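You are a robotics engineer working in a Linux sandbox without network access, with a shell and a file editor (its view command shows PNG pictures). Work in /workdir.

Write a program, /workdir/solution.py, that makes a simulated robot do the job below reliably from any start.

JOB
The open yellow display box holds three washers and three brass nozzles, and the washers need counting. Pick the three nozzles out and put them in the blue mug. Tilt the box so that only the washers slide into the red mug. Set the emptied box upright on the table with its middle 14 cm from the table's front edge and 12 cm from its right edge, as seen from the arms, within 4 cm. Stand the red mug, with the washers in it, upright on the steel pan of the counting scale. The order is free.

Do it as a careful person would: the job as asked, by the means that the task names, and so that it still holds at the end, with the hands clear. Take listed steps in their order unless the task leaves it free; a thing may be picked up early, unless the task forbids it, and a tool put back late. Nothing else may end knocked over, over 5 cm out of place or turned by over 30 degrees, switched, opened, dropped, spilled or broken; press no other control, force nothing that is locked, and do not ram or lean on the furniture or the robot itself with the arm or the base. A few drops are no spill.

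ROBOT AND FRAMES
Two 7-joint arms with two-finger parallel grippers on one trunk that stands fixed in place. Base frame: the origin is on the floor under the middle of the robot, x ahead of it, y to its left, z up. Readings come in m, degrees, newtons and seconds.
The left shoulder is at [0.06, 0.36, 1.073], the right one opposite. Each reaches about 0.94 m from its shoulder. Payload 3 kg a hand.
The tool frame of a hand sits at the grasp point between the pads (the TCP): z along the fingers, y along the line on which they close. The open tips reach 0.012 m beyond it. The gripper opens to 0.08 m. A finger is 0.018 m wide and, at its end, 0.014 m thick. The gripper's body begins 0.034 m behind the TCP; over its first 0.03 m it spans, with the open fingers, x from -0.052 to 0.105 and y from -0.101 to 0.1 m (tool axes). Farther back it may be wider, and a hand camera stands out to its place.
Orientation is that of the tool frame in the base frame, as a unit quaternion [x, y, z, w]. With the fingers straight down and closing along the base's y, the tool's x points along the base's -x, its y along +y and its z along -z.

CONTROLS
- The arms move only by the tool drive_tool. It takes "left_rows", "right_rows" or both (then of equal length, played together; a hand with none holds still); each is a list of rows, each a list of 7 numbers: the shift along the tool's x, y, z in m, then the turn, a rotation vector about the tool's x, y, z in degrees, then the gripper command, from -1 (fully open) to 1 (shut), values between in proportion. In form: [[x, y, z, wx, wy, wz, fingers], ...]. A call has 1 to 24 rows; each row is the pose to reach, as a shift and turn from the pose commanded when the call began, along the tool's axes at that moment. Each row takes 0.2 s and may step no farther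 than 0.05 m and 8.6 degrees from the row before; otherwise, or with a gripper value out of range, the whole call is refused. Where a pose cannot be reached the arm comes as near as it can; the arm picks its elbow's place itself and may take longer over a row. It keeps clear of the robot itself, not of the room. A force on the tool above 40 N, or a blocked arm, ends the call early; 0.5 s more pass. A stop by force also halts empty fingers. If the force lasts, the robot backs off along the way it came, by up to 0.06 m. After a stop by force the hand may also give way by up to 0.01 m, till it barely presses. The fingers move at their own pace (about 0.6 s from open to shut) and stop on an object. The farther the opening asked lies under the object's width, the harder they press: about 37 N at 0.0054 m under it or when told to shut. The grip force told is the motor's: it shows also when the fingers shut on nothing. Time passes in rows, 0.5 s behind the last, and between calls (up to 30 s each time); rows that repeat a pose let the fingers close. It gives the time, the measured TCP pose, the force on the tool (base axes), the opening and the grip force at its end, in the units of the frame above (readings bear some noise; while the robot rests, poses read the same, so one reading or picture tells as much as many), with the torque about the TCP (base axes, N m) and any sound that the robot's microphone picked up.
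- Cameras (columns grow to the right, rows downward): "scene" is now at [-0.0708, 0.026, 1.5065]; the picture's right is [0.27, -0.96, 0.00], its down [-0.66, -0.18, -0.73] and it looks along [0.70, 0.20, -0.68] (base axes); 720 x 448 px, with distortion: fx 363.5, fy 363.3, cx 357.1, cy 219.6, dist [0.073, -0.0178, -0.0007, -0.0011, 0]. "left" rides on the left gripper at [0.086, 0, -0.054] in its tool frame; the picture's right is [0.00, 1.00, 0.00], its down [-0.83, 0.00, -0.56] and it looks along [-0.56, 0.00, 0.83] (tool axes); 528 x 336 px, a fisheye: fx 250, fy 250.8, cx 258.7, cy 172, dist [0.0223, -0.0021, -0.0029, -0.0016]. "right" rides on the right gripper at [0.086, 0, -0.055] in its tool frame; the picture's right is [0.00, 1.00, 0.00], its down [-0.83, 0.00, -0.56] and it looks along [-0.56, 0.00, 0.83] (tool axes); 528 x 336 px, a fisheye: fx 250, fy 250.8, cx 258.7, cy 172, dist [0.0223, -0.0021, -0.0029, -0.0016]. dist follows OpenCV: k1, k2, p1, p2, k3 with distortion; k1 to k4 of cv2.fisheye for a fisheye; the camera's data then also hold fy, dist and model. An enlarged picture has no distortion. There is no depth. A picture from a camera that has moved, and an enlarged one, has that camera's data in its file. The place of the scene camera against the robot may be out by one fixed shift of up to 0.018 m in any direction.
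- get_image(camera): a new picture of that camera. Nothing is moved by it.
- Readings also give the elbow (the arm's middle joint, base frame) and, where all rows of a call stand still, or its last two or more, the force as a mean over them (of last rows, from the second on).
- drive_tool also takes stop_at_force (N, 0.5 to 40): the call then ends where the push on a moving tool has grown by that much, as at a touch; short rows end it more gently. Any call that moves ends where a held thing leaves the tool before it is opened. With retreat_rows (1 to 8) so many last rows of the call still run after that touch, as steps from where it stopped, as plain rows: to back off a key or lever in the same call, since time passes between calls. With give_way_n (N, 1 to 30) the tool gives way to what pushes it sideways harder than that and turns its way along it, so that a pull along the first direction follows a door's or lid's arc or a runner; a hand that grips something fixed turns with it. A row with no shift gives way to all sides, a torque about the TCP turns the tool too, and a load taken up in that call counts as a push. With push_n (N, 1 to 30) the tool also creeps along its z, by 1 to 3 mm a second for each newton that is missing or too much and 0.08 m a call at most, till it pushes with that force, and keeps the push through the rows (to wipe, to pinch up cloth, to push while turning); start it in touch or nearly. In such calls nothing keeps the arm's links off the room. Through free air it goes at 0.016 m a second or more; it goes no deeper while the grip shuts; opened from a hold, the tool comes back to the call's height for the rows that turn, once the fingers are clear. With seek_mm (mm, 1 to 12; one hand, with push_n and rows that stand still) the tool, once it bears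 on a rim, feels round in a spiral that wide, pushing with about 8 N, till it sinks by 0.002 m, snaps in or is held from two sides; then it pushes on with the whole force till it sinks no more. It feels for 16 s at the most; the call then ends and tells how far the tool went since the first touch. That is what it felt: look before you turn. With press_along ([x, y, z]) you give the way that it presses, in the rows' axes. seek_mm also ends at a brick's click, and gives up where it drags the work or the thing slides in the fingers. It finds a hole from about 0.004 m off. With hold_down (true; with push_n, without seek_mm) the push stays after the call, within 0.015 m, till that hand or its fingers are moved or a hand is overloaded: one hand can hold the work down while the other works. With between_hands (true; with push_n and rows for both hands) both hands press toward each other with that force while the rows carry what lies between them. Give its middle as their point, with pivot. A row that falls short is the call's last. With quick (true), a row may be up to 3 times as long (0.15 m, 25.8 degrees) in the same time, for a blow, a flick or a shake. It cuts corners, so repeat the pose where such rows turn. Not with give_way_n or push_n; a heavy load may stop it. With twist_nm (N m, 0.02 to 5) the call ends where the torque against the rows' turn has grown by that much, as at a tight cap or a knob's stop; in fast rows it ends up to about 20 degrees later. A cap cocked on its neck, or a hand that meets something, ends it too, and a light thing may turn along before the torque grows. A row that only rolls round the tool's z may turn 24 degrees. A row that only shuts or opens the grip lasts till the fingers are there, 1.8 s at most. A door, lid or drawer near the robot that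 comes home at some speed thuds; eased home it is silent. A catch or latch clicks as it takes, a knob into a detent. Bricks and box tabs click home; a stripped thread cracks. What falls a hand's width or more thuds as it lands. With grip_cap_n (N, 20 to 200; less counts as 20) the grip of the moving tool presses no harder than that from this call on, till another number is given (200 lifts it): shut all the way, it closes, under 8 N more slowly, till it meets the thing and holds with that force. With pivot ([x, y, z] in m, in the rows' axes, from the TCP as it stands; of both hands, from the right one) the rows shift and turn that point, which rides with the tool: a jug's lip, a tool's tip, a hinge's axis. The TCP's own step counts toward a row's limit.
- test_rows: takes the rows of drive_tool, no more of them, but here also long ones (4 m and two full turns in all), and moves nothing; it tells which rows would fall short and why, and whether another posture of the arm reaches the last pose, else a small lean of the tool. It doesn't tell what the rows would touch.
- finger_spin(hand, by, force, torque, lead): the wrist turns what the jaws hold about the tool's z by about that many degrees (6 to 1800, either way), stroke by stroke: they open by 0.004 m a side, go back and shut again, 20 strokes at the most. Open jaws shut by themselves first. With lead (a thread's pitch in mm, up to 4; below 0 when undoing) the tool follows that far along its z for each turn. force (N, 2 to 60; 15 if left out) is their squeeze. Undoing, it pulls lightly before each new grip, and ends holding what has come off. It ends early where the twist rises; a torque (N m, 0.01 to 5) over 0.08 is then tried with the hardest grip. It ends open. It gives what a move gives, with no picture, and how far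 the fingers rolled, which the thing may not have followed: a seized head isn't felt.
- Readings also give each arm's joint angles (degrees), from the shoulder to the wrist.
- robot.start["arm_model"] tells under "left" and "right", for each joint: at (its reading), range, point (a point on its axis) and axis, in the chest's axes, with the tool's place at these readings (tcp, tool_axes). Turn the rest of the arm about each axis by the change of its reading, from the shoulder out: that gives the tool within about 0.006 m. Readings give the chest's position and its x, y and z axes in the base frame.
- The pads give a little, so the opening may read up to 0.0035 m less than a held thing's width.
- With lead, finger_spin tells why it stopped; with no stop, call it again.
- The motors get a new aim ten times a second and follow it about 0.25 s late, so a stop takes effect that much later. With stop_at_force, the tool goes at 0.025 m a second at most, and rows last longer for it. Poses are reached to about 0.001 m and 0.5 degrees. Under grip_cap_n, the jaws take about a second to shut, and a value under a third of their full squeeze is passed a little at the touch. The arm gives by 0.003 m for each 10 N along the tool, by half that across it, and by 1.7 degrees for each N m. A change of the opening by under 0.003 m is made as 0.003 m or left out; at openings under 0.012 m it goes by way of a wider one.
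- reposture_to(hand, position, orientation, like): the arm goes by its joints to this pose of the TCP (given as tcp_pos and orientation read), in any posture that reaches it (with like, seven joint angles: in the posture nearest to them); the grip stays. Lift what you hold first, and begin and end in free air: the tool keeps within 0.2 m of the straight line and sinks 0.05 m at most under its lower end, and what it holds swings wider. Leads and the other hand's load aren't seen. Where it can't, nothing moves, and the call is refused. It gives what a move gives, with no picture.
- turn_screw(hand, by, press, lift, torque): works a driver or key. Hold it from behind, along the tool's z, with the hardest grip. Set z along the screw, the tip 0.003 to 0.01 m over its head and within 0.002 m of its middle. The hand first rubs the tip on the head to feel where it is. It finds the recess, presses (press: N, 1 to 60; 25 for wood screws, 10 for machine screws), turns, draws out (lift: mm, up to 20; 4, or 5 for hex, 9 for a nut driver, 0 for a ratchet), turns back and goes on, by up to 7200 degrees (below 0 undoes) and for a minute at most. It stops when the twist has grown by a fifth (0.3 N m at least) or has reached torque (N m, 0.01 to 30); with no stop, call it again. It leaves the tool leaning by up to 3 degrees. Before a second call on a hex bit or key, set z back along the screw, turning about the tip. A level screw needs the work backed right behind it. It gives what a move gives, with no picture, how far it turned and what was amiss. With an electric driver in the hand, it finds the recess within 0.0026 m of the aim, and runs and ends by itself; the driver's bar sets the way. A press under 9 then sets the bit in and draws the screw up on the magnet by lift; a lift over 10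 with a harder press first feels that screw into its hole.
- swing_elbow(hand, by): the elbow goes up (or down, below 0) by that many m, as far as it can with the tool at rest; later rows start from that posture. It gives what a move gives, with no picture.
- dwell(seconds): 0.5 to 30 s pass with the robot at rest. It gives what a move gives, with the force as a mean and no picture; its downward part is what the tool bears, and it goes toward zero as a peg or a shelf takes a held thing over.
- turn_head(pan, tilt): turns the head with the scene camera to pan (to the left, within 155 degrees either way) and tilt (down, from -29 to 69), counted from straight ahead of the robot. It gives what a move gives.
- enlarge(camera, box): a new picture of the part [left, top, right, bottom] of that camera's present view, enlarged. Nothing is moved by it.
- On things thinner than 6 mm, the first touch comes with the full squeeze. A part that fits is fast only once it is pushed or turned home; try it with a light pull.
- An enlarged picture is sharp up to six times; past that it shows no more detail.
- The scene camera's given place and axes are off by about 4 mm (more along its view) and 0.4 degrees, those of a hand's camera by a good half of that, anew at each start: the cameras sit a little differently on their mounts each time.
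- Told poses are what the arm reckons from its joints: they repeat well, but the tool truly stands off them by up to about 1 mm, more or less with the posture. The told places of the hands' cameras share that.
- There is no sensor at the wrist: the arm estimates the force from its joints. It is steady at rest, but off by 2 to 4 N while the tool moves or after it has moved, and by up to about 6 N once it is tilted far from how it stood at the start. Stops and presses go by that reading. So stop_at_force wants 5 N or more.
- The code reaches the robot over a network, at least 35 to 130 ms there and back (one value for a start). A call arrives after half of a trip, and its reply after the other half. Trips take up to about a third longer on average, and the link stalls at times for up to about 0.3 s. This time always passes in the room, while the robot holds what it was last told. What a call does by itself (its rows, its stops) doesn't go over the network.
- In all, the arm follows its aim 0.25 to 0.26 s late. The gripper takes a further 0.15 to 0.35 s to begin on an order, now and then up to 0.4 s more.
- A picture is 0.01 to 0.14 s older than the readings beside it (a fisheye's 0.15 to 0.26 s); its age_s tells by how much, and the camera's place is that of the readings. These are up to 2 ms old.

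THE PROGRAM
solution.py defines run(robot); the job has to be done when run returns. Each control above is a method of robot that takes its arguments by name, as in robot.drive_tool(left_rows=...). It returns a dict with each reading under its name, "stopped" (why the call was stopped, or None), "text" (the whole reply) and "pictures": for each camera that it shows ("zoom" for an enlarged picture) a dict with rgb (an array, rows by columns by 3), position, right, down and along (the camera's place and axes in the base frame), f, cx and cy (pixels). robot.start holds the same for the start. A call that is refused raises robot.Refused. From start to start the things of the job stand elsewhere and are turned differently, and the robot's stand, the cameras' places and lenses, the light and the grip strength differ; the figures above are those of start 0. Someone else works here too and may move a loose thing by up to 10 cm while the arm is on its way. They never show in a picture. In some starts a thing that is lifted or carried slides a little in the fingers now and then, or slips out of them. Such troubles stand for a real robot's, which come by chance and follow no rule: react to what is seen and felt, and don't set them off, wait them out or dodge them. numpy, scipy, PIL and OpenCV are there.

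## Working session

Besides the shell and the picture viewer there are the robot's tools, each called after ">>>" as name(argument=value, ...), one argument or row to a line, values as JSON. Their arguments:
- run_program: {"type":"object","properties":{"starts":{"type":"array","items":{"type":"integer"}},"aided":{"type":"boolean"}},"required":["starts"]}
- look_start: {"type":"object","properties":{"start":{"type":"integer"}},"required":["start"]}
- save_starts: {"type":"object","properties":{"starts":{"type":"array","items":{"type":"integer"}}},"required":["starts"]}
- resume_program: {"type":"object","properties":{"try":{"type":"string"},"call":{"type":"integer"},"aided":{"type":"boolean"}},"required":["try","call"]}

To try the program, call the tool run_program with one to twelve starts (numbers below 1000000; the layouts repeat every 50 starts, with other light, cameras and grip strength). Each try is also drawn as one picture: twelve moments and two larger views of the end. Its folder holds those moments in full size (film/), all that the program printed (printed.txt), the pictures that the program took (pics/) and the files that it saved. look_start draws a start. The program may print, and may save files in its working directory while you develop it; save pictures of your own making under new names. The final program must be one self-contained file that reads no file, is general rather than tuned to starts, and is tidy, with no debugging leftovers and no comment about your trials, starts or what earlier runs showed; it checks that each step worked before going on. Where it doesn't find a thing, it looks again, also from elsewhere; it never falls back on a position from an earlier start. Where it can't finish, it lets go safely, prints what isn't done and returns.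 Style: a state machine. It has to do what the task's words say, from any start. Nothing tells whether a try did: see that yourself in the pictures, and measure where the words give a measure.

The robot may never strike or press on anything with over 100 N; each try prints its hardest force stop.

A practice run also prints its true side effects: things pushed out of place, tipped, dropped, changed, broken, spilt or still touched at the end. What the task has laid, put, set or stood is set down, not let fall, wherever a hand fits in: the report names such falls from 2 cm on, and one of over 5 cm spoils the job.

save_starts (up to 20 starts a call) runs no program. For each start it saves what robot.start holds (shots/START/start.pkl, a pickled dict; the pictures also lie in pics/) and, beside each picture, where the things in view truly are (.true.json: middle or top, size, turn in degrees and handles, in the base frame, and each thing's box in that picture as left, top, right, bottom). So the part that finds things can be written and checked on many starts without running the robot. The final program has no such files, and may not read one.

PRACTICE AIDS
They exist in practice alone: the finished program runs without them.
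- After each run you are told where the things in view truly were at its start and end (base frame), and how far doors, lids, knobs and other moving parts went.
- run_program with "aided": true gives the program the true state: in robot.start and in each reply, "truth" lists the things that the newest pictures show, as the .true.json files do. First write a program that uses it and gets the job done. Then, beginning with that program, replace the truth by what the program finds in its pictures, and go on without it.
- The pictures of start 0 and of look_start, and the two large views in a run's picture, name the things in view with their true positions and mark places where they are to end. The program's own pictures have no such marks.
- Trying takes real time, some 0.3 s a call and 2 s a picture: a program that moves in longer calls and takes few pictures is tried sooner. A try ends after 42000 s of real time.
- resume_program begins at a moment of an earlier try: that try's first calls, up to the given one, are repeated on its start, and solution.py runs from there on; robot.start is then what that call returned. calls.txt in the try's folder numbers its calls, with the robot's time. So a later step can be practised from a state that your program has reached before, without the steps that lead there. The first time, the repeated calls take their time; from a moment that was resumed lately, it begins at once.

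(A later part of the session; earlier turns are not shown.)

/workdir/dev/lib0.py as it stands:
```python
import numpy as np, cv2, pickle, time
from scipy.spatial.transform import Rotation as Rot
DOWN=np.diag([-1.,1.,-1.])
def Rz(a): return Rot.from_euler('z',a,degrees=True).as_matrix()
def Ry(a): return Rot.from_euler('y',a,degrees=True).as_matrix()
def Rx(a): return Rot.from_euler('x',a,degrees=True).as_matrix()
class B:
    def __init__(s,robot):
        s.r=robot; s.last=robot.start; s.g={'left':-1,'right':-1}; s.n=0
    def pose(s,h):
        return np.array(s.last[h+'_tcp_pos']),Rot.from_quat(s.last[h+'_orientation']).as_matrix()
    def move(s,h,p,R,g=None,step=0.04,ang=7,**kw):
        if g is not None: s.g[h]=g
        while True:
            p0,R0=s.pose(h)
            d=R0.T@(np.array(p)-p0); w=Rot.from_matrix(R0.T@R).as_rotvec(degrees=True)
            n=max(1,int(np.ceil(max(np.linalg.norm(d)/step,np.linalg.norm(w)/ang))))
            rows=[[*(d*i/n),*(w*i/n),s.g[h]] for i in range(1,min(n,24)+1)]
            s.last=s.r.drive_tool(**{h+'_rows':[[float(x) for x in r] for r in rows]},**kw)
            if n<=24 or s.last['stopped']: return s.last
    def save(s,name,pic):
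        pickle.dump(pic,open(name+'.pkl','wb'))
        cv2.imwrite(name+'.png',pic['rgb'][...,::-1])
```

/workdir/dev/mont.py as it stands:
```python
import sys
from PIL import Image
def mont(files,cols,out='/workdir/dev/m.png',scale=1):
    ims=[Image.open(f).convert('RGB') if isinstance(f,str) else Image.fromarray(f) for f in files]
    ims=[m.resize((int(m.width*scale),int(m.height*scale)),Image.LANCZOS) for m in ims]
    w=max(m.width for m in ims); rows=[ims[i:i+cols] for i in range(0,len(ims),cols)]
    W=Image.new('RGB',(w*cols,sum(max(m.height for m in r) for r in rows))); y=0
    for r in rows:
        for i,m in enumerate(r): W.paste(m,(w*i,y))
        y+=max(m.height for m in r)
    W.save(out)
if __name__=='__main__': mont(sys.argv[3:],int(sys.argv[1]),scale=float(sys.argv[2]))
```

View /workdir/dev/m.png

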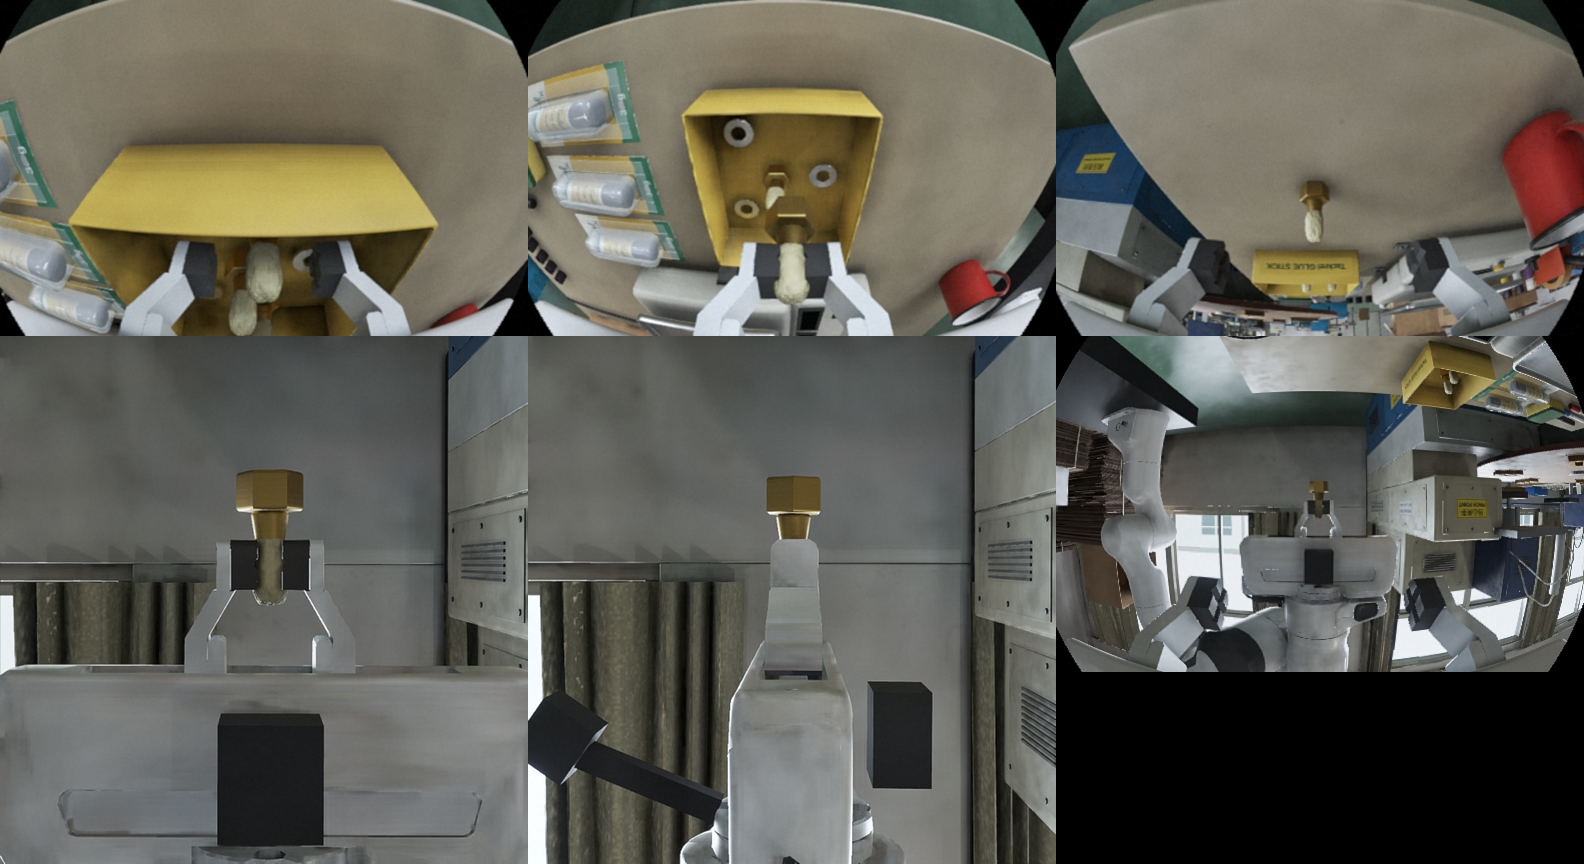

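```bash
cd /workdir; cat >> dev/lib0.py <<'E'
    def path(s,h,poses,g=None,**kw):
        if g is not None: s.g[h]=g
        for k in range(0,len(poses),24):
            p0,R0=s.pose(h)
            rows=[[*(R0.T@(p-p0)),*Rot.from_matrix(R0.T@R).as_rotvec(degrees=True),s.g[h]] for p,R in poses[k:k+24]]
            s.last=s.r.drive_tool(**{h+'_rows':[[float(x) for x in r] for r in rows]},**kw)
        return s.last
    def grip(s,h,g,n=4,**kw):
        s.g[h]=g
        s.last=s.r.drive_tool(**{h+'_rows':[[0,0,0,0,0,0,g]]*n},**kw)
        return s.last
    def shot(s,cam,name,box=None):
        r=s.r.get_image(camera=cam) if box is None else s.r.enlarge(camera=cam,box=box)
        s.save(name,list(r['pictures'].values())[0]); return r.get('truth')
def brief(r,h,tag=''):
    print(tag,r['clock'],r[h+'_tcp_pos'],r[h+'_contact_force'],r[h+'_gripper_width'],r[h+'_finger_force'],r[h+'_joint angles'],[l for l in r['text'].split('\n') if not l.startswith(('left_','right_','chest','head','clock')) and 'allow' not in l])
def gw(w): return 1-w/0.04
def tr(T,n): return [(t['centre'],t['yaw'],t['tilt']) for t in T if n in t['name']]
E
cat dev/lib0.py > solution.py; cat >> solution.py <<'E'
def run(robot):
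    b=B(robot); A=np.array
    R=Rz(90)@DOWN
    blue=A([0.511,0.458]); red=A([0.485,0.044])
    spots=[A([0.47,-0.12]),A([0.47,-0.17]),A([0.47,-0.22])]
    for n,s in zip([(0.775,-0.12),(0.785,-0.16),(0.775,-0.2)],spots):
        b.move('right',[*n,0.86],R,g=gw(0.035))
        b.move('right',[*n,0.785],R,step=0.02)
        brief(b.grip('right',1,n=6,grip_cap_n=40),'right','grip')
        b.move('right',[*n,0.86],R,step=0.02)
        b.move('right',[*s,0.86],R)
        b.move('right',[*s,0.782],R,step=0.02)
        b.grip('right',gw(0.035))
        b.move('right',[*s,0.86],R)
    b.move('right',[0.66,-0.3,0.95],R)
    RL=Rz(-90)@DOWN
    for k,s in enumerate(spots):
        b.move('left',[*s,0.92],RL,g=gw(0.035))
        brief(b.move('left',[*s,0.781],RL,step=0.02),'left','down')
        brief(b.grip('left',1,n=6,grip_cap_n=40),'left','grip')
        b.move('left',[*s,0.90],RL,step=0.02)
        yaw=[-60,0,60][k]; Rm=Rz(yaw)@DOWN
        q=blue+0.013*[1,-1,1][k]*A([np.cos(np.radians(yaw)),np.sin(np.radians(yaw))])
        b.move('left',[*q,0.90],Rm)
        b.shot('left',f'n{k}a')
        brief(b.move('left',[*q,0.795],Rm,stop_at_force=6),'left','in mug')
        b.grip('left',gw(0.018))
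        b.move('left',[*q,0.93],Rm)
        T=b.shot('left',f'n{k}b'); print(tr(T,'nozzle'),tr(T,'mug'))
    # observer
    b.move('left',[0.5,0.2,1.05],Rz(-90)@DOWN,g=-1)
    box=A([0.78,-0.16,0.74])
    g=box+[-0.059,0,0.04]
    b.move('right',g+[0,0,0.08],R,g=gw(0.03))
    b.shot('right','b0')
    b.move('right',g,R,step=0.02)
    brief(b.grip('right',1,n=6,grip_cap_n=40),'right','grip box')
    b.shot('right','b1')
    p,Rt=b.pose('right')
    lip=box+[0.06,-0.075,0.05]
    off=p-lip
    brief(b.move('right',g+[0,0,0.12],R,step=0.015),'right','lift')
    print(tr(b.shot('right','b2'),'box'))
    az=-90; d=A([np.cos(np.radians(az)),np.sin(np.radians(az)),0]); ax=np.cross([0,0,1],d)
    def pose(th):
        Rb=Rot.from_rotvec(ax*th,degrees=True).as_matrix()@Rz(az+45)
        L=A([*red,0.83])-0.016*d+[0,0,max(0,0.05*np.cos(np.radians(th)))]
        return L+Rb@off,Rb@Rt
    b.move('right',*pose(0),step=0.025,ang=5)
    last=0
    for th in [30,60,85,95,105,115,125]:
        brief(b.path('right',[pose(t) for t in np.arange(last+2.5,th+.1,2.5)]),'right',f'th{th}'); last=th
        T=b.shot('left',f'p{th}'); b.shot('right',f'q{th}'); print(tr(T,'washer'),tr(T,'box'))
    b.path('right',[pose(t) for t in np.arange(120,-1,-5)])
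    gp=A([0.54,-0.18,0.74])+[-0.059,0,0.04]
    b.move('right',gp+[0,0,0.11],R); b.move('right',gp+[0,0,0.02],R)
    brief(b.move('right',gp-[0,0,0.01],R,stop_at_force=6),'right','set')
    b.grip('right',gw(0.03)); b.move('right',gp+[0,-0.05*0,0.15],R); b.move('right',[0.5,-0.35,1.0],R)
    b.move('left',[red[0]+0.06,red[1],0.92],DOWN)
    print(tr(b.shot('left','m0'),'washer'))
    gm=A([red[0],red[1]+0.039,0.808])
    b.move('left',gm+[0,0,0.06],DOWN,g=gw(0.03))
    b.move('left',gm,DOWN,step=0.02)
    brief(b.grip('left',1,n=6,grip_cap_n=60),'left','grip mug')
    b.shot('left','m1')
    brief(b.move('left',gm+[0,0,0.13],DOWN,step=0.02),'left','lift')
    print(tr(b.shot('left','m2'),'mug'))
    t=A([0.84,0.2,0.89])
    brief(b.move('left',t+[0,0,0.04],DOWN,step=0.025),'left','over')
    brief(b.move('left',t-[0,0,0.02],DOWN,stop_at_force=6),'left','set')
    b.grip('left',gw(0.03)); b.move('left',t+[0,0,0.08],DOWN)
    b.move('left',[0.7,0.2,1.05],DOWN)
    print(b.shot('left','m3'))
E
```

```text
(no output)
```

>>> run_program(
  starts=[0],
  aided=true,
)

```text
start 0: the program crashed; ended at 128 s after 65 calls; force stops 0; side effects: display box is still touched; picture: runs/005_start0/film.png
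truly, at the start (base frame, m): glue nozzle middle [0.775, -0.12, 0.766], turned 90.0 degrees; enamel mug middle [0.522, 0.468, 0.78], turned 42.0 degrees; glue nozzle middle [0.785, -0.16, 0.766], turned 90.0 degrees; glue nozzle middle [0.775, -0.2, 0.766], turned 90.0 degrees; display box middle [0.78, -0.16, 0.765], turned -90.0 degrees; enamel mug middle [0.471, 0.036, 0.78], turned -149.0 degrees; washer middle [0.815, -0.2, 0.745], turned 90.0 degrees; washer middle [0.745, -0.16, 0.745], turned 90.0 degrees; packing table middle [0.9, 0.52, 0.37], turned 90.0 degrees; scale pan top [0.875, 0.14, 0.82], turned -90.0 degrees; counting scale article dial middle [0.72, 0.245, 0.801], turned to 0.0 degrees (shut 0.0, open 120.0); counting scale tare button middle [0.704, 0.14, 0.796], slid to -0.0 (shut 0.0, open 0.004); counting scale power switch middle [0.69, 0.025, 0.804], turned to -0.0 degrees (shut 0.0, open 56.0); counting scale pan middle [0.875, 0.14, 0.819], slid to 0.0015 (shut 0.0, open 0.016)
truly, at the end (base frame, m): glue nozzle middle [0.542, 0.342, 0.75], turned 84.0 degrees; enamel mug middle [0.526, 0.473, 0.78], turned 44.0 degrees; glue nozzle middle [0.503, 0.46, 0.766], turned -176.0 degrees; glue nozzle middle [0.521, 0.474, 0.766], turned -127.0 degrees; display box middle [0.575, 0.07, 0.862], turned -123.0 degrees; enamel mug middle [0.471, 0.036, 0.78], turned -149.0 degrees; washer middle [0.58, 0.02, 0.842], turned 58.0 degrees; washer middle [0.546, 0.087, 0.842], turned 57.0 degrees; washer middle [0.599, 0.101, 0.843], turned 52.0 degrees; packing table middle [0.9, 0.52, 0.37], turned 90.0 degrees; counting scale article dial middle [0.72, 0.245, 0.801], turned to 0.0 degrees (shut 0.0, open 120.0); counting scale pan middle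 [0.875, 0.14, 0.819], slid to 0.0015 (shut 0.0, open 0.016)
truly, parts that move: counting scale article dial turns from 0 (shut) to 120 (open) degrees: 0 at the start, 0 to 0 on the way, 0 at the end; counting scale tare button slides from 0 (shut) to 4 (open) mm: -0 at the start, -0 to -0 on the way, -0 at the end; counting scale power switch turns from 0 (shut) to 56 (open) degrees: -0 at the start, -0 to -0 on the way, -0 at the end; counting scale pan slides from 0 (shut) to 16 (open) mm: 1.5 at the start, 1.5 to 1.5 on the way, 1.5 at the end; bag sealer time dial turns from 0 (shut) to 140 (open) degrees: 0 at the start, 0 to 0 on the way, 0 at the end
ol changed by as much as was asked; the commanded pose now lies on the row's line, as far along as the tool got"]
[([0.542, 0.342, 0.75], 84.0, 90), ([0.469, -0.17, 0.762], 90.0, 0), ([0.471, -0.22, 0.762], 90.0, 0)] [([0.521, 0.469, 0.78], 42.0, 0), ([0.471, 0.036, 0.78], -149.0, 0)]
down 70.5 [0.4706, -0.1709, 0.7811] [0.5, -0.7, 0.7] 0.0349 0.1 [34.7, 47.0, 19.4, 96.6, -21.9, 40.1, -25.1] []
grip 72.7 [0.4705, -0.1709, 0.7811] [0.5, -0.7, 0.6] 0.007 36.9 [34.7, 47.0, 19.4, 96.6, -21.9, 40.0, -25.1] []
in mug 84.8 [0.4986, 0.4589, 0.7954] [1.6, -0.3, 0.5] 0.007 37.2 [-8.5, 17.9, -3.5, 145.9, 3.2, 16.3, -15.0] []
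[([0.542, 0.342, 0.75], 84.0, 90), ([0.493, 0.457, 0.766], 178.0, 0), ([0.471, -0.22, 0.762], 90.0, 0)] [([0.517, 0.467, 0.78], 41.0, 0), ([0.471, 0.036, 0.78], -149.0, 0)]
down 93.9 [0.4702, -0.2203, 0.7804] [0.9, -0.4, 0.7] 0.0352 0.0 [38.9, 53.3, 19.6, 84.6, -22.4, 45.9, -23.0] []
grip 96.3 [0.4701, -0.2201, 0.7804] [0.9, -0.6, 0.6] 0.0074 37.0 [38.9, 53.2, 19.6, 84.7, -22.4, 45.9, -23.0] []
in mug 107.7 [0.5177, 0.4693, 0.7947] [-0.3, 1.3, 1.2] 0.0074 36.9 [-2.6, 20.3, -9.1, 142.0, 9.3, 18.0, 40.2] []
[([0.542, 0.342, 0.75], 84.0, 90), ([0.503, 0.46, 0.766], -176.0, 0), ([0.521, 0.474, 0.766], -127.0, 0)] [([0.526, 0.473, 0.78], 44.0, 0), ([0.471, 0.036, 0.78], -149.0, 0)]
grip box 121.8 [0.7208, -0.1605, 0.7797] [0.3, -0.1, 2.4] 0.0026 36.5 [5.3, 48.9, 13.3, 91.1, -15.6, 41.9, -64.2] []
lift 124.3 [0.7215, -0.1607, 0.8997] [1.1, 2.4, -0.3] 0.0026 36.8 [2.9, 36.9, 16.5, 92.7, -12.1, 52.3, -65.8] []
[([0.78, -0.16, 0.883], -90.0, 0)]
Traceback (most recent call last):
  File "solution.py", line 93, in run
    brief(b.path('right',[pose(t) for t in np.arange(last+2.5,th+.1,2.5)]),'right',f'th{th}'); last=th
          ~~~~~~^^^^^^^^^^^^^^^^^^^^^^^^^^^^^^^^^^^^^^^^^^^^^^^^^^^^^^^^^^
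  File "solution.py", line 29, in path
    s.last=s.r.drive_tool(**{h+'_rows':[[float(x) for x in r] for r in rows]},**kw)
           ~~~~~~~~~~~~~~^^^^^^^^^^^^^^^^^^^^^^^^^^^^^^^^^^^^^^^^^^^^^^^^^^^^^^^^^^
Refused: row 1 steps farther than a row can; nothing moved
```

```bash
cd /workdir/runs/005_start0; head -8 printed.txt | cut -c1-420; tail -5 calls.txt; python3 ../../dev/mont.py 3 1 n0a.png n0b.png n2b.png b0.png b1.png b2.png
```

```text
grip 7.0 [0.7747, -0.1206, 0.7843] [1.4, 0.3, -0.6] 0.0074 37.5 [10.7, 59.7, 11.5, 69.3, -12.5, 52.0, -65.7] []
grip 21.1 [0.785, -0.1588, 0.7847] [0.3, 0.5, 0.1] 0.007 37.2 [7.0, 59.5, 12.4, 69.7, -13.6, 52.1, -68.5] []
grip 35.1 [0.7755, -0.1994, 0.7854] [2.0, 1.3, -0.4] 0.007 36.7 [3.1, 55.5, 12.6, 77.3, -13.4, 48.6, -70.8] []
down 50.1 [0.4699, -0.1197, 0.7814] [1.4, -0.6, 1.4] 0.0355 0.0 [32.6, 41.2, 17.1, 106.8, -19.4, 35.1, -28.2] []
grip 52.3 [0.4699, -0.1199, 0.7813] [1.5, -0.7, 1.3] 0.007 37.0 [32.7, 41.2, 17.1, 106.7, -19.4, 35.1, -28.2] []
in mug 61.7 [0.5157, 0.4219, 0.8328] [0.3, 0.1, 2.0] 0.0 25.5 [-8.5, 12.6, 0.7, 145.1, 0.1, 22.2, -69.4] ["stopped in row 3 (left hand): the force on the tool changed by as much as was asked; the commanded pose now lies on the row's line, as far along as the tool got"]
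[([0.542, 0.342, 0.75], 84.0, 90), ([0.469, -0.17, 0.762], 90.0, 0), ([0.471, -0.22, 0.762], 90.0, 0)] [([0.521, 0.469, 0.78], 42.0, 0), ([0.471, 0.036, 0.78], -149.0, 0)]
down 70.5 [0.4706, -0.1709, 0.7811] [0.5, -0.7, 0.7] 0.0349 0.1 [34.7, 47.0, 19.4, 96.6, -21.9, 40.1, -25.1] []
60 121.8 s drive_tool
61 121.9 s get_image
62 124.3 s drive_tool
63 124.4 s get_image
64 127.8 s drive_tool
```

View /workdir/dev/m.png

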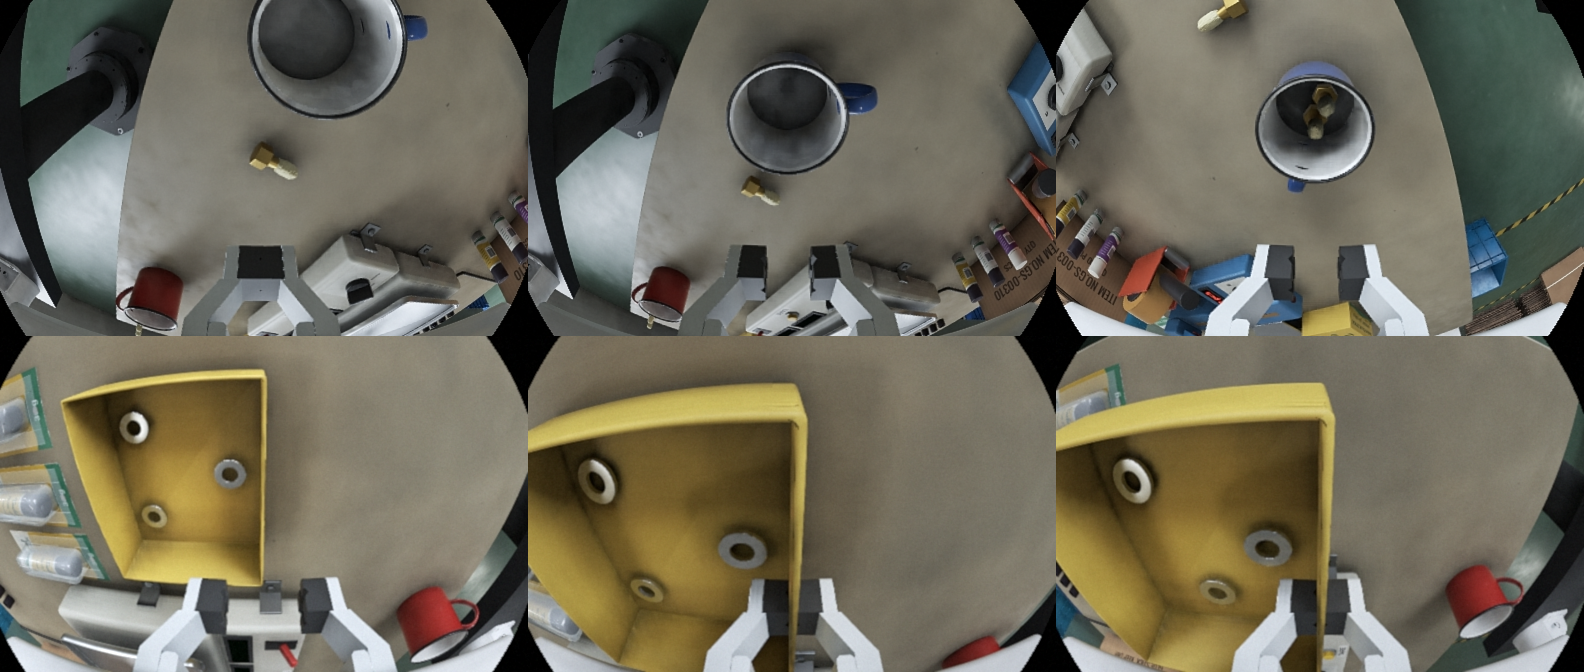

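```bash
cd /workdir; python3 - <<'E'
s=open('dev/lib0.py').read()
s=s.replace("            if n<=24 or s.last['stopped']: return s.last","            m=notes(s.last)\n            if m: print('   note',h,s.last['clock'],m)\n            if n<=24 or s.last['stopped']: return s.last")
s+='''
def notes(r): return [l[:200] for l in r['text'].split('\\n') if not l.startswith(('left_','right_','chest','head','clock')) and 'allow' not in l]
'''
open('dev/lib0.py','w').write(s)
E
cat dev/lib0.py > solution.py; cat >> solution.py <<'E'
def run(robot):
    b=B(robot); A=np.array
    R=Rz(90)@DOWN; b.g['right']=1
    red=A([0.485,0.044])
    b.move('left',[0.55,0.42,1.0],Rz(-90)@Ry(-25)@DOWN,g=-1)
    box=A([0.78,-0.16,0.74+0.119])
    p,Rt=b.pose('right')
    lip=box+[0.06,-0.075,0.05]
    off=p-lip
    az=-90; d=A([np.cos(np.radians(az)),np.sin(np.radians(az)),0]); ax=np.cross([0,0,1],d)
    def pose(th):
        Rb=Rot.from_rotvec(ax*th,degrees=True).as_matrix()@Rz(az+45)
        L=A([*red,0.83])-0.016*d+[0,0,max(0,0.05*np.cos(np.radians(th)))]
        return L+Rb@off,Rb@Rt
    b.move('right',*pose(0),step=0.025,ang=5)
    last=0
    for th in [30,60,85,95,105,115,125]:
        brief(b.path('right',[pose(t) for t in np.arange(last+2.5,th+.1,2.5)]),'right',f'th{th}'); last=th
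        T=b.shot('left',f'p{th}'); b.shot('right',f'q{th}'); print(tr(T,'washer'),tr(T,'box'))
    b.path('right',[pose(t) for t in np.arange(120,-1,-5)])
    gp=A([0.54,-0.18,0.74])+[-0.059,0,0.04]
    b.move('right',gp+[0,0,0.11],R); b.move('right',gp+[0,0,0.02],R)
    brief(b.move('right',gp-[0,0,0.01],R,stop_at_force=6),'right','set')
    b.grip('right',gw(0.03)); b.move('right',gp+[0,-0.05*0,0.15],R); b.move('right',[0.5,-0.35,1.0],R)
    b.move('left',[red[0]+0.06,red[1],0.92],DOWN)
    print(tr(b.shot('left','m0'),'washer'))
    gm=A([red[0],red[1]+0.039,0.808])
    b.move('left',gm+[0,0,0.06],DOWN,g=gw(0.03))
    b.move('left',gm,DOWN,step=0.02)
    brief(b.grip('left',1,n=6,grip_cap_n=60),'left','grip mug')
    b.shot('left','m1')
    brief(b.move('left',gm+[0,0,0.13],DOWN,step=0.02),'left','lift')
    print(tr(b.shot('left','m2'),'mug'))
    t=A([0.84,0.2,0.89])
    brief(b.move('left',t+[0,0,0.04],DOWN,step=0.025),'left','over')
    brief(b.move('left',t-[0,0,0.02],DOWN,stop_at_force=6),'left','set')
    b.grip('left',gw(0.03)); b.move('left',t+[0,0,0.08],DOWN)
    b.move('left',[0.7,0.2,1.05],DOWN)
    print(tr(b.shot('left','m3'),'mug'))
E
```

```text
(no output)
```

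>>> resume_program(
  try="005_start0",
  call=62,
  aided=true,
)

```text
start 0: the program ran to its end; ended at 188 s after 45 calls; force stops 0; side effects: none; picture: runs/006_start0/film.png
truly, at the start (base frame, m): glue nozzle middle [0.775, -0.12, 0.766], turned 90.0 degrees; enamel mug middle [0.522, 0.468, 0.78], turned 42.0 degrees; glue nozzle middle [0.785, -0.16, 0.766], turned 90.0 degrees; glue nozzle middle [0.775, -0.2, 0.766], turned 90.0 degrees; display box middle [0.78, -0.16, 0.765], turned -90.0 degrees; enamel mug middle [0.471, 0.036, 0.78], turned -149.0 degrees; washer middle [0.815, -0.2, 0.745], turned 90.0 degrees; washer middle [0.745, -0.16, 0.745], turned 90.0 degrees; packing table middle [0.9, 0.52, 0.37], turned 90.0 degrees; scale pan top [0.875, 0.14, 0.82], turned -90.0 degrees; counting scale article dial middle [0.72, 0.245, 0.801], turned to 0.0 degrees (shut 0.0, open 120.0); counting scale tare button middle [0.704, 0.14, 0.796], slid to -0.0 (shut 0.0, open 0.004); counting scale power switch middle [0.69, 0.025, 0.804], turned to -0.0 degrees (shut 0.0, open 56.0); counting scale pan middle [0.875, 0.14, 0.819], slid to 0.0015 (shut 0.0, open 0.016)
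truly, at the end (base frame, m): glue nozzle middle [0.542, 0.342, 0.75], turned 84.0 degrees; enamel mug middle [0.526, 0.473, 0.78], turned 44.0 degrees; glue nozzle middle [0.503, 0.46, 0.766], turned -176.0 degrees; glue nozzle middle [0.521, 0.474, 0.766], turned -127.0 degrees; display box middle [0.539, -0.179, 0.765], turned -90.0 degrees; enamel mug middle [0.827, 0.153, 0.86], turned -148.0 degrees; packing table middle [0.9, 0.52, 0.37], turned 90.0 degrees; scale pan top [0.875, 0.14, 0.819], turned -90.0 degrees; counting scale article dial middle [0.72, 0.245, 0.801], turned to 0.0 degrees (shut 0.0, open 120.0); counting scale tare button middle [0.704, 0.14, 0.796], slid to -0.0 (shut 0.0, open 0.004); counting scale pan middle [0.875, 0.14, 0.818], slid to 0.0023 (shut 0.0, open 0.016); counting scale power switch middle [0.69, 0.025, 0.804], turned to -0.0 degrees (shut 0.0, open 56.0); glue stick middle [0.95, 0.37, 0.792], turned -117.0 degrees; glue stick middle [0.95, 0.42, 0.792], turned -117.0 degrees; glue stick middle [0.95, 0.47, 0.792], turned -117.0 degrees
truly, parts that move: counting scale article dial turns from 0 (shut) to 120 (open) degrees: 0 at the start, 0 to 0 on the way, 0 at the end; counting scale tare button slides from 0 (shut) to 4 (open) mm: -0 at the start, -0 to -0 on the way, -0 at the end; counting scale power switch turns from 0 (shut) to 56 (open) degrees: -0 at the start, -0 to -0 on the way, -0 at the end; counting scale pan slides from 0 (shut) to 16 (open) mm: 1.5 at the start, 1.5 to 2.7 on the way, 2.3 at the end; bag sealer time dial turns from 0 (shut) to 140 (open) degrees: 0 at the start, 0 to 0 on the way, 0 at the end
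07, 0.87], 9.0, 85), ([0.502, 0.106, 0.87], 8.0, 85)] [([0.496, 0.091, 0.929], -176.0, 85)]
th95 143.2 [0.4535, 0.0565, 0.9669] [0.3, -0.9, 0.6] 0.0026 36.8 [-45.4, 77.4, 81.0, 133.6, 84.7, 20.7, -126.4] []
[([0.485, 0.103, 0.856], -30.0, 95), ([0.468, 0.102, 0.873], -11.0, 95), ([0.502, 0.101, 0.872], -11.0, 95)] [([0.495, 0.076, 0.928], 174.0, 95)]
th105 144.8 [0.453, 0.0325, 0.9637] [0.8, -0.3, 1.7] 0.0026 36.4 [-49.9, 81.2, 76.4, 135.5, 77.2, 31.4, -125.3] []
[([0.491, 0.071, 0.848], -151.0, 133), ([0.467, 0.021, 0.756], 179.0, 94), ([0.494, 0.02, 0.756], 60.0, 97)] [([0.495, 0.059, 0.929], 165.0, 105)]
th115 146.4 [0.4533, 0.01, 0.9562] [2.2, 0.0, 2.8] 0.0029 36.7 [-51.8, 82.9, 70.1, 134.8, 72.3, 44.9, -125.8] ['heard: thud']
[([0.497, 0.029, 0.747], -17.0, 169)] [([0.495, 0.042, 0.927], 157.0, 115)]
th125 148.0 [0.4534, -0.0112, 0.9466] [0.9, -0.5, 2.1] 0.0029 36.5 [-51.6, 84.7, 63.8, 132.4, 68.8, 58.4, -126.5] []
[([0.497, 0.029, 0.747], -17.0, 169)] [([0.495, 0.026, 0.923], 150.0, 125)]
   note right 160.0 ["stopped in row 1 (right hand): the force on the tool changed by as much as was asked; the commanded pose now lies on the row's line, as far along as the tool got"]
set 160.0 [0.4819, -0.1805, 0.7815] [1.6, 1.5, 1.3] 0.0029 37.0 [23.1, 21.2, 0.0, 143.8, 0.8, 15.1, -67.5] ["stopped in row 1 (right hand): the force on the tool changed by as much as was asked; the commanded pose now lies on the row's line, as far along as the tool got"]
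[([0.497, 0.029, 0.747], -17.0, 169), ([0.462, 0.031, 0.745], 176.0, 0), ([0.483, 0.03, 0.747], 15.0, 173)]
grip mug 174.3 [0.4853, 0.0838, 0.8073] [2.1, -0.7, 1.3] 0.0042 37.1 [40.2, 21.9, -6.4, 135.3, 6.1, 23.1, 28.7] []
lift 176.4 [0.4845, 0.0826, 0.9375] [0.9, -0.9, -1.1] 0.0042 37.4 [41.3, 4.4, -8.1, 134.8, 0.7, 41.1, 32.7] []
[([0.526, 0.473, 0.78], 44.0, 0), ([0.471, 0.036, 0.911], -148.0, 1)]
over 180.2 [0.8401, 0.198, 0.9318] [0.5, 0.0, -1.5] 0.0042 37.4 [16.0, 60.7, -9.4, 44.5, 8.4, 75.1, 9.0] []
   note left 183.0 ["stopped in row 2 (left hand): the force on the tool changed by as much as was asked; the commanded pose now lies on the row's line, as far along as the tool got"]
set 183.0 [0.8407, 0.2, 0.8868] [0.0, 0.6, 0.6] 0.0042 37.3 [15.6, 63.4, -8.8, 46.1, 8.6, 70.9, 8.6] ["stopped in row 2 (left hand): the force on the tool changed by as much as was asked; the commanded pose now lies on the row's line, as far along as the tool got"]
[([0.526, 0.473, 0.78], 44.0, 0), ([0.827, 0.153, 0.86], -148.0, 0)]
```

```bash
cd /workdir/runs/006_start0; head -7 printed.txt | cut -c1-300; python3 ../../dev/mont.py 3 1 p60.png p105.png q60.png q105.png m0.png m2.png
```

```text
th30 133.4 [0.4534, 0.1828, 0.9349] [2.5, 2.3, 0.8] 0.0026 37.1 [18.5, 27.9, 35.9, 117.0, 11.5, 17.2, -6.7] []
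[([0.483, 0.101, 0.846], 78.0, 30)] [([0.495, 0.156, 0.9], -140.0, 30)]
th60 136.8 [0.4533, 0.1358, 0.969] [2.1, 1.9, 2.2] 0.0026 36.8 [-25.0, 56.7, 77.7, 132.8, 16.5, -7.8, -37.8] []
[([0.485, 0.111, 0.852], 70.0, 61), ([0.468, 0.119, 0.867], 46.0, 61), ([0.502, 0.119, 0.867], 44.0, 61)] [([0.495, 0.13, 0.927], -154.0, 61)]
th85 139.6 [0.4532, 0.0797, 0.9695] [0.7, -0.3, 0.7] 0.0026 37.3 [-43.1, 93.5, 79.9, 141.5, -0.3, -9.2, -53.6] []
[([0.485, 0.105, 0.853], 24.0, 85), ([0.469, 0.107, 0.87], 9.0, 85), ([0.502, 0.106, 0.87], 8.0, 85)] [([0.496, 0.091, 0.929], -176.0, 85)]
th95 143.2 [0.4535, 0.0565, 0.9669] [0.3, -0.9, 0.6] 0.0026 36.8 [-45.4, 77.4, 81.0, 133.6, 84.7, 20.7, -126.4] []
```

View /workdir/dev/m.png

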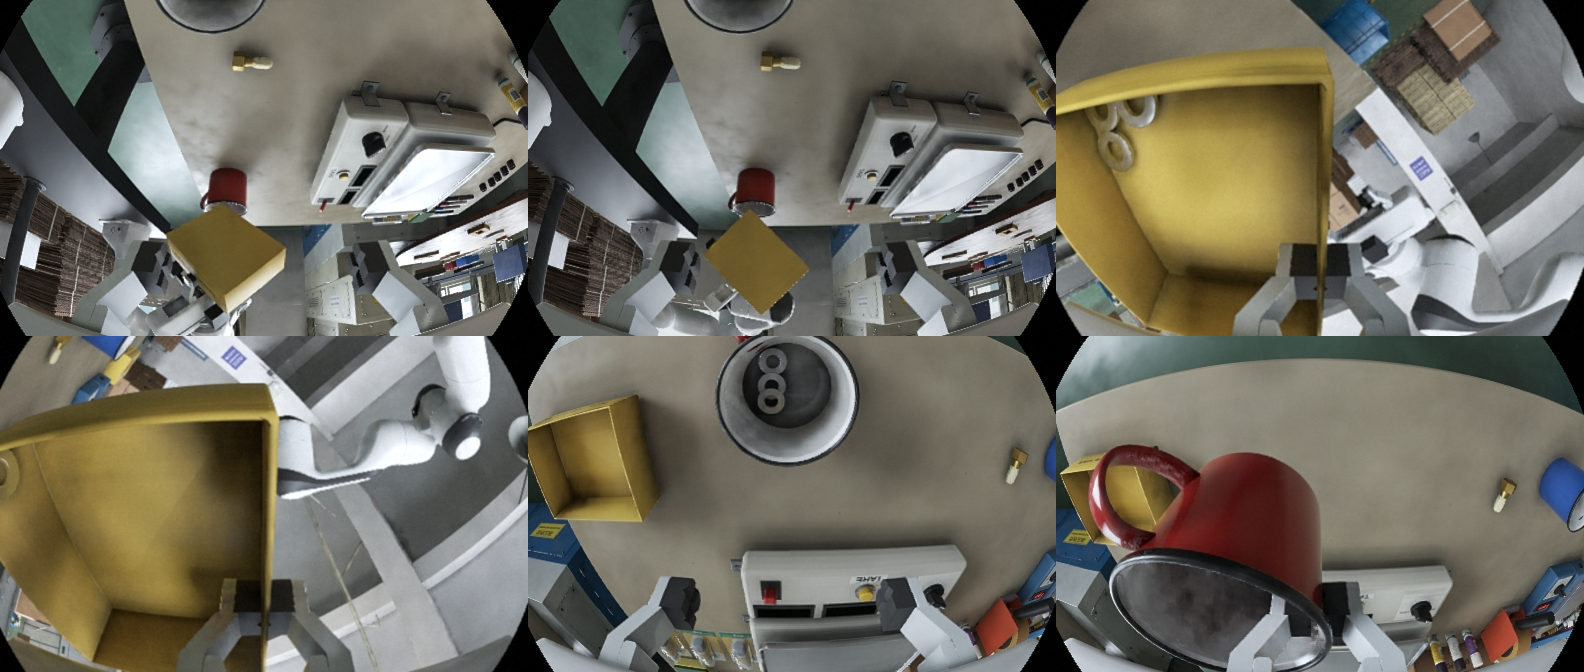

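View /workdir/runs/006_start0/film.png

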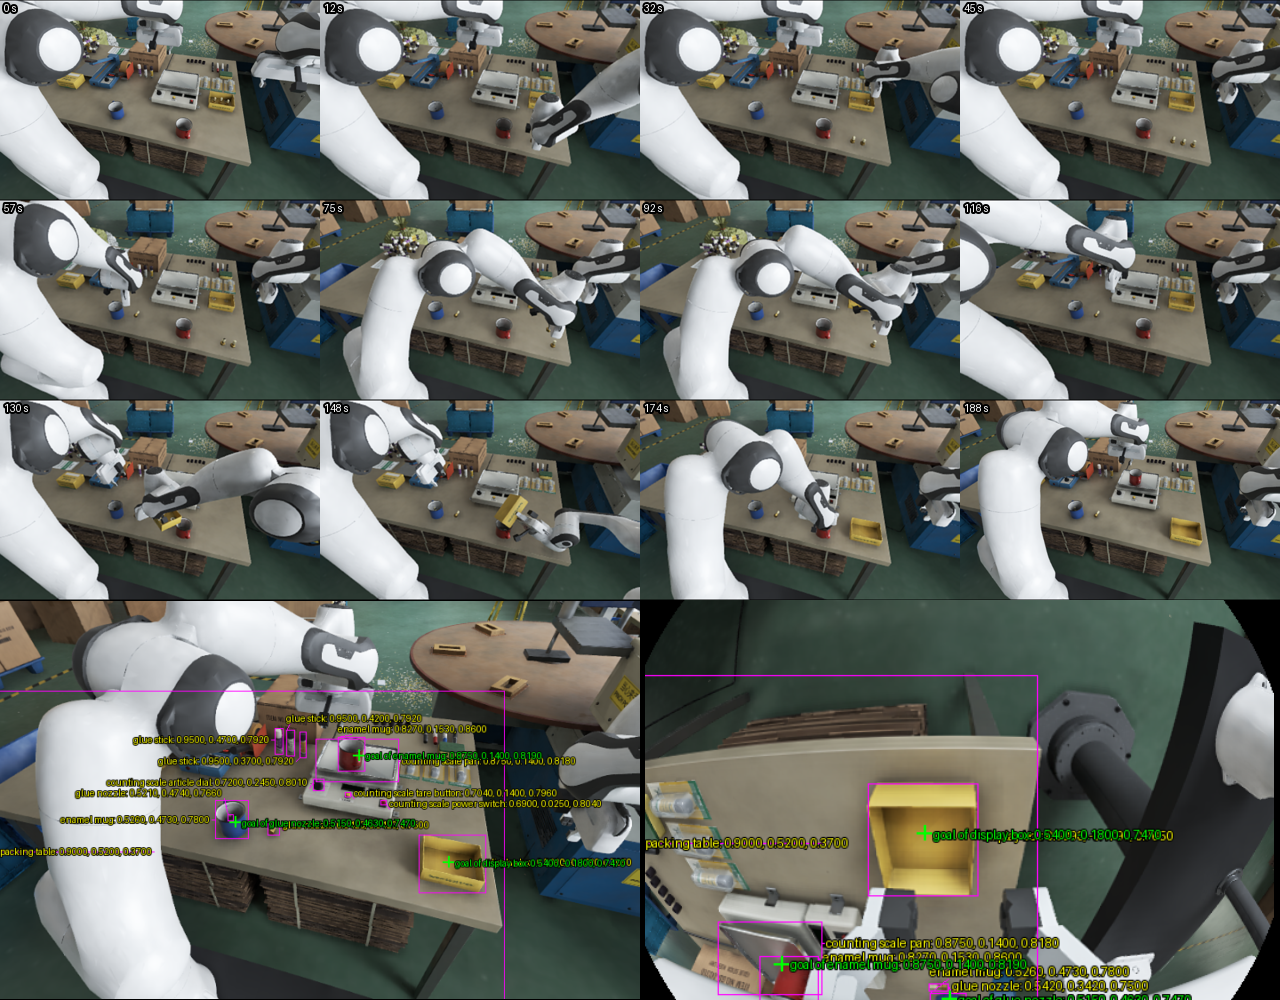

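```bash
cd /workdir; cat > dev/kin.py <<'E'
import numpy as np, pickle
from scipy.spatial.transform import Rotation as Rot
from lib0 import DOWN,Rz,Ry,Rx
S=pickle.load(open('/workdir/shots/0/start.pkl','rb'))
class Kin:
    def __init__(s,h):
        m=S['arm_model'][h]; s.at=np.radians(m['at']); s.rng=np.radians(m['range'])
        s.pt=np.array(m['point'])+[0,0,1.073]; s.ax=np.array(m['axis']); s.ax/=np.linalg.norm(s.ax,axis=1)[:,None]
        s.tcp=np.array(m['tcp'])+[0,0,1.073]; s.R=Rot.from_matrix(np.array(m['tool_axes']).T).as_matrix()
    def fk(s,q):
        R=np.eye(3); t=np.zeros(3); P=[];A=[]
        for i in range(7):
            p=R@s.pt[i]+t; a=R@s.ax[i]; P.append(p);A.append(a)
            Q=Rot.from_rotvec(a*(q[i]-s.at[i])).as_matrix()
            R=Q@R; t=Q@(t-p)+p
        return R@s.tcp+t,R@s.R,np.array(P),np.array(A)
    def ik(s,q,p,R,it=30,k=0.0,q0=None):
        q=q.copy()
        for _ in range(it):
            c,C,P,A=s.fk(q)
            e=np.r_[p-c,0.3*Rot.from_matrix(R@C.T).as_rotvec()]
            if np.linalg.norm(e)<1e-4: break
            J=np.vstack([np.cross(A,c-P).T,0.3*A.T])
            Jp=J.T@np.linalg.inv(J@J.T+1e-4*np.eye(6))
            dq=Jp@e
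            dq*=min(1,0.2/np.abs(dq).max())
            q=np.clip(q+dq,s.rng[:,0],s.rng[:,1])
        return q,np.linalg.norm(e)
    def line(s,q,p,R,n=20):
        c,C,_,_=s.fk(q); w=Rot.from_matrix(C.T@R).as_rotvec()
        for i in range(1,n+1):
            q,e=s.ik(q,c+(p-c)*i/n,C@Rot.from_rotvec(w*i/n).as_matrix())
        return q,e
if __name__=='__main__':
    A=np.array; K=Kin('right')
    q=np.radians([2.9,36.9,16.5,92.7,-12.1,52.3,-65.8]); p,Rt,_,_=K.fk(q); print(p)
    red=A([0.485,0.044]); off=p-(A([0.78,-0.16,0.859])+[0.06,-0.075,0.05])
    az=-90; d=A([0,-1,0.]); ax=np.cross([0,0,1],d)
    def pose(th):
        Rb=Rot.from_rotvec(ax*th,degrees=True).as_matrix()@Rz(az+45)
        L=A([*red,0.83])-0.016*d+[0,0,max(0,0.05*np.cos(np.radians(th)))]
        return L+Rb@off,Rb@Rt
    q,e=K.line(q,*pose(0))
    for th in np.arange(0,126,2.5):
        q,e=K.ik(q,*pose(th))
        if th in (0,30,60,85,95,105,115,125): print(th,np.degrees(q).round(),round(e,4))
    for q in ([-45.4,77.4,81.0,133.6,84.7,20.7,-126.4],[-51.6,84.7,63.8,132.4,68.8,58.4,-126.5]):
        print(K.fk(np.radians(q))[0],K.fk(np.radians(q))[2][[3,5]])
E
cd dev; python3 kin.py
```

```text
[ 0.72093738 -0.1607721   0.89946435]
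0.0 [ 42.  38.  14.  96. -11.  48.  17.] 0.0
30.0 [ 18.  28.  37. 117.  12.  17.  -8.] 0.0
60.0 [-25.  57.  78. 132.  19.  -8. -39.] 0.0
85.0 [-43.  94.  81. 141.   3.  -9. -57.] 0.0
95.0 [-50.  99.  80. 142.  14.  -3. -76.] 0.038
105.0 [ -54.   99.   80.  138.   58.   16. -115.] 0.0001
115.0 [ -57.   99.   74.  137.   57.   31. -118.] 0.0001
125.0 [ -58.   99.   67.  134.   55.   46. -120.] 0.0001
[0.45296443 0.05635932 0.96603633] [[ 0.33644672 -0.52442911  1.12928247]
 [ 0.43955965 -0.15778171  1.03335486]]
[ 0.45343666 -0.01137237  0.94671446] [[ 0.31544902 -0.56328755  1.06589041]
 [ 0.44011242 -0.23059722  0.89843628]]
```

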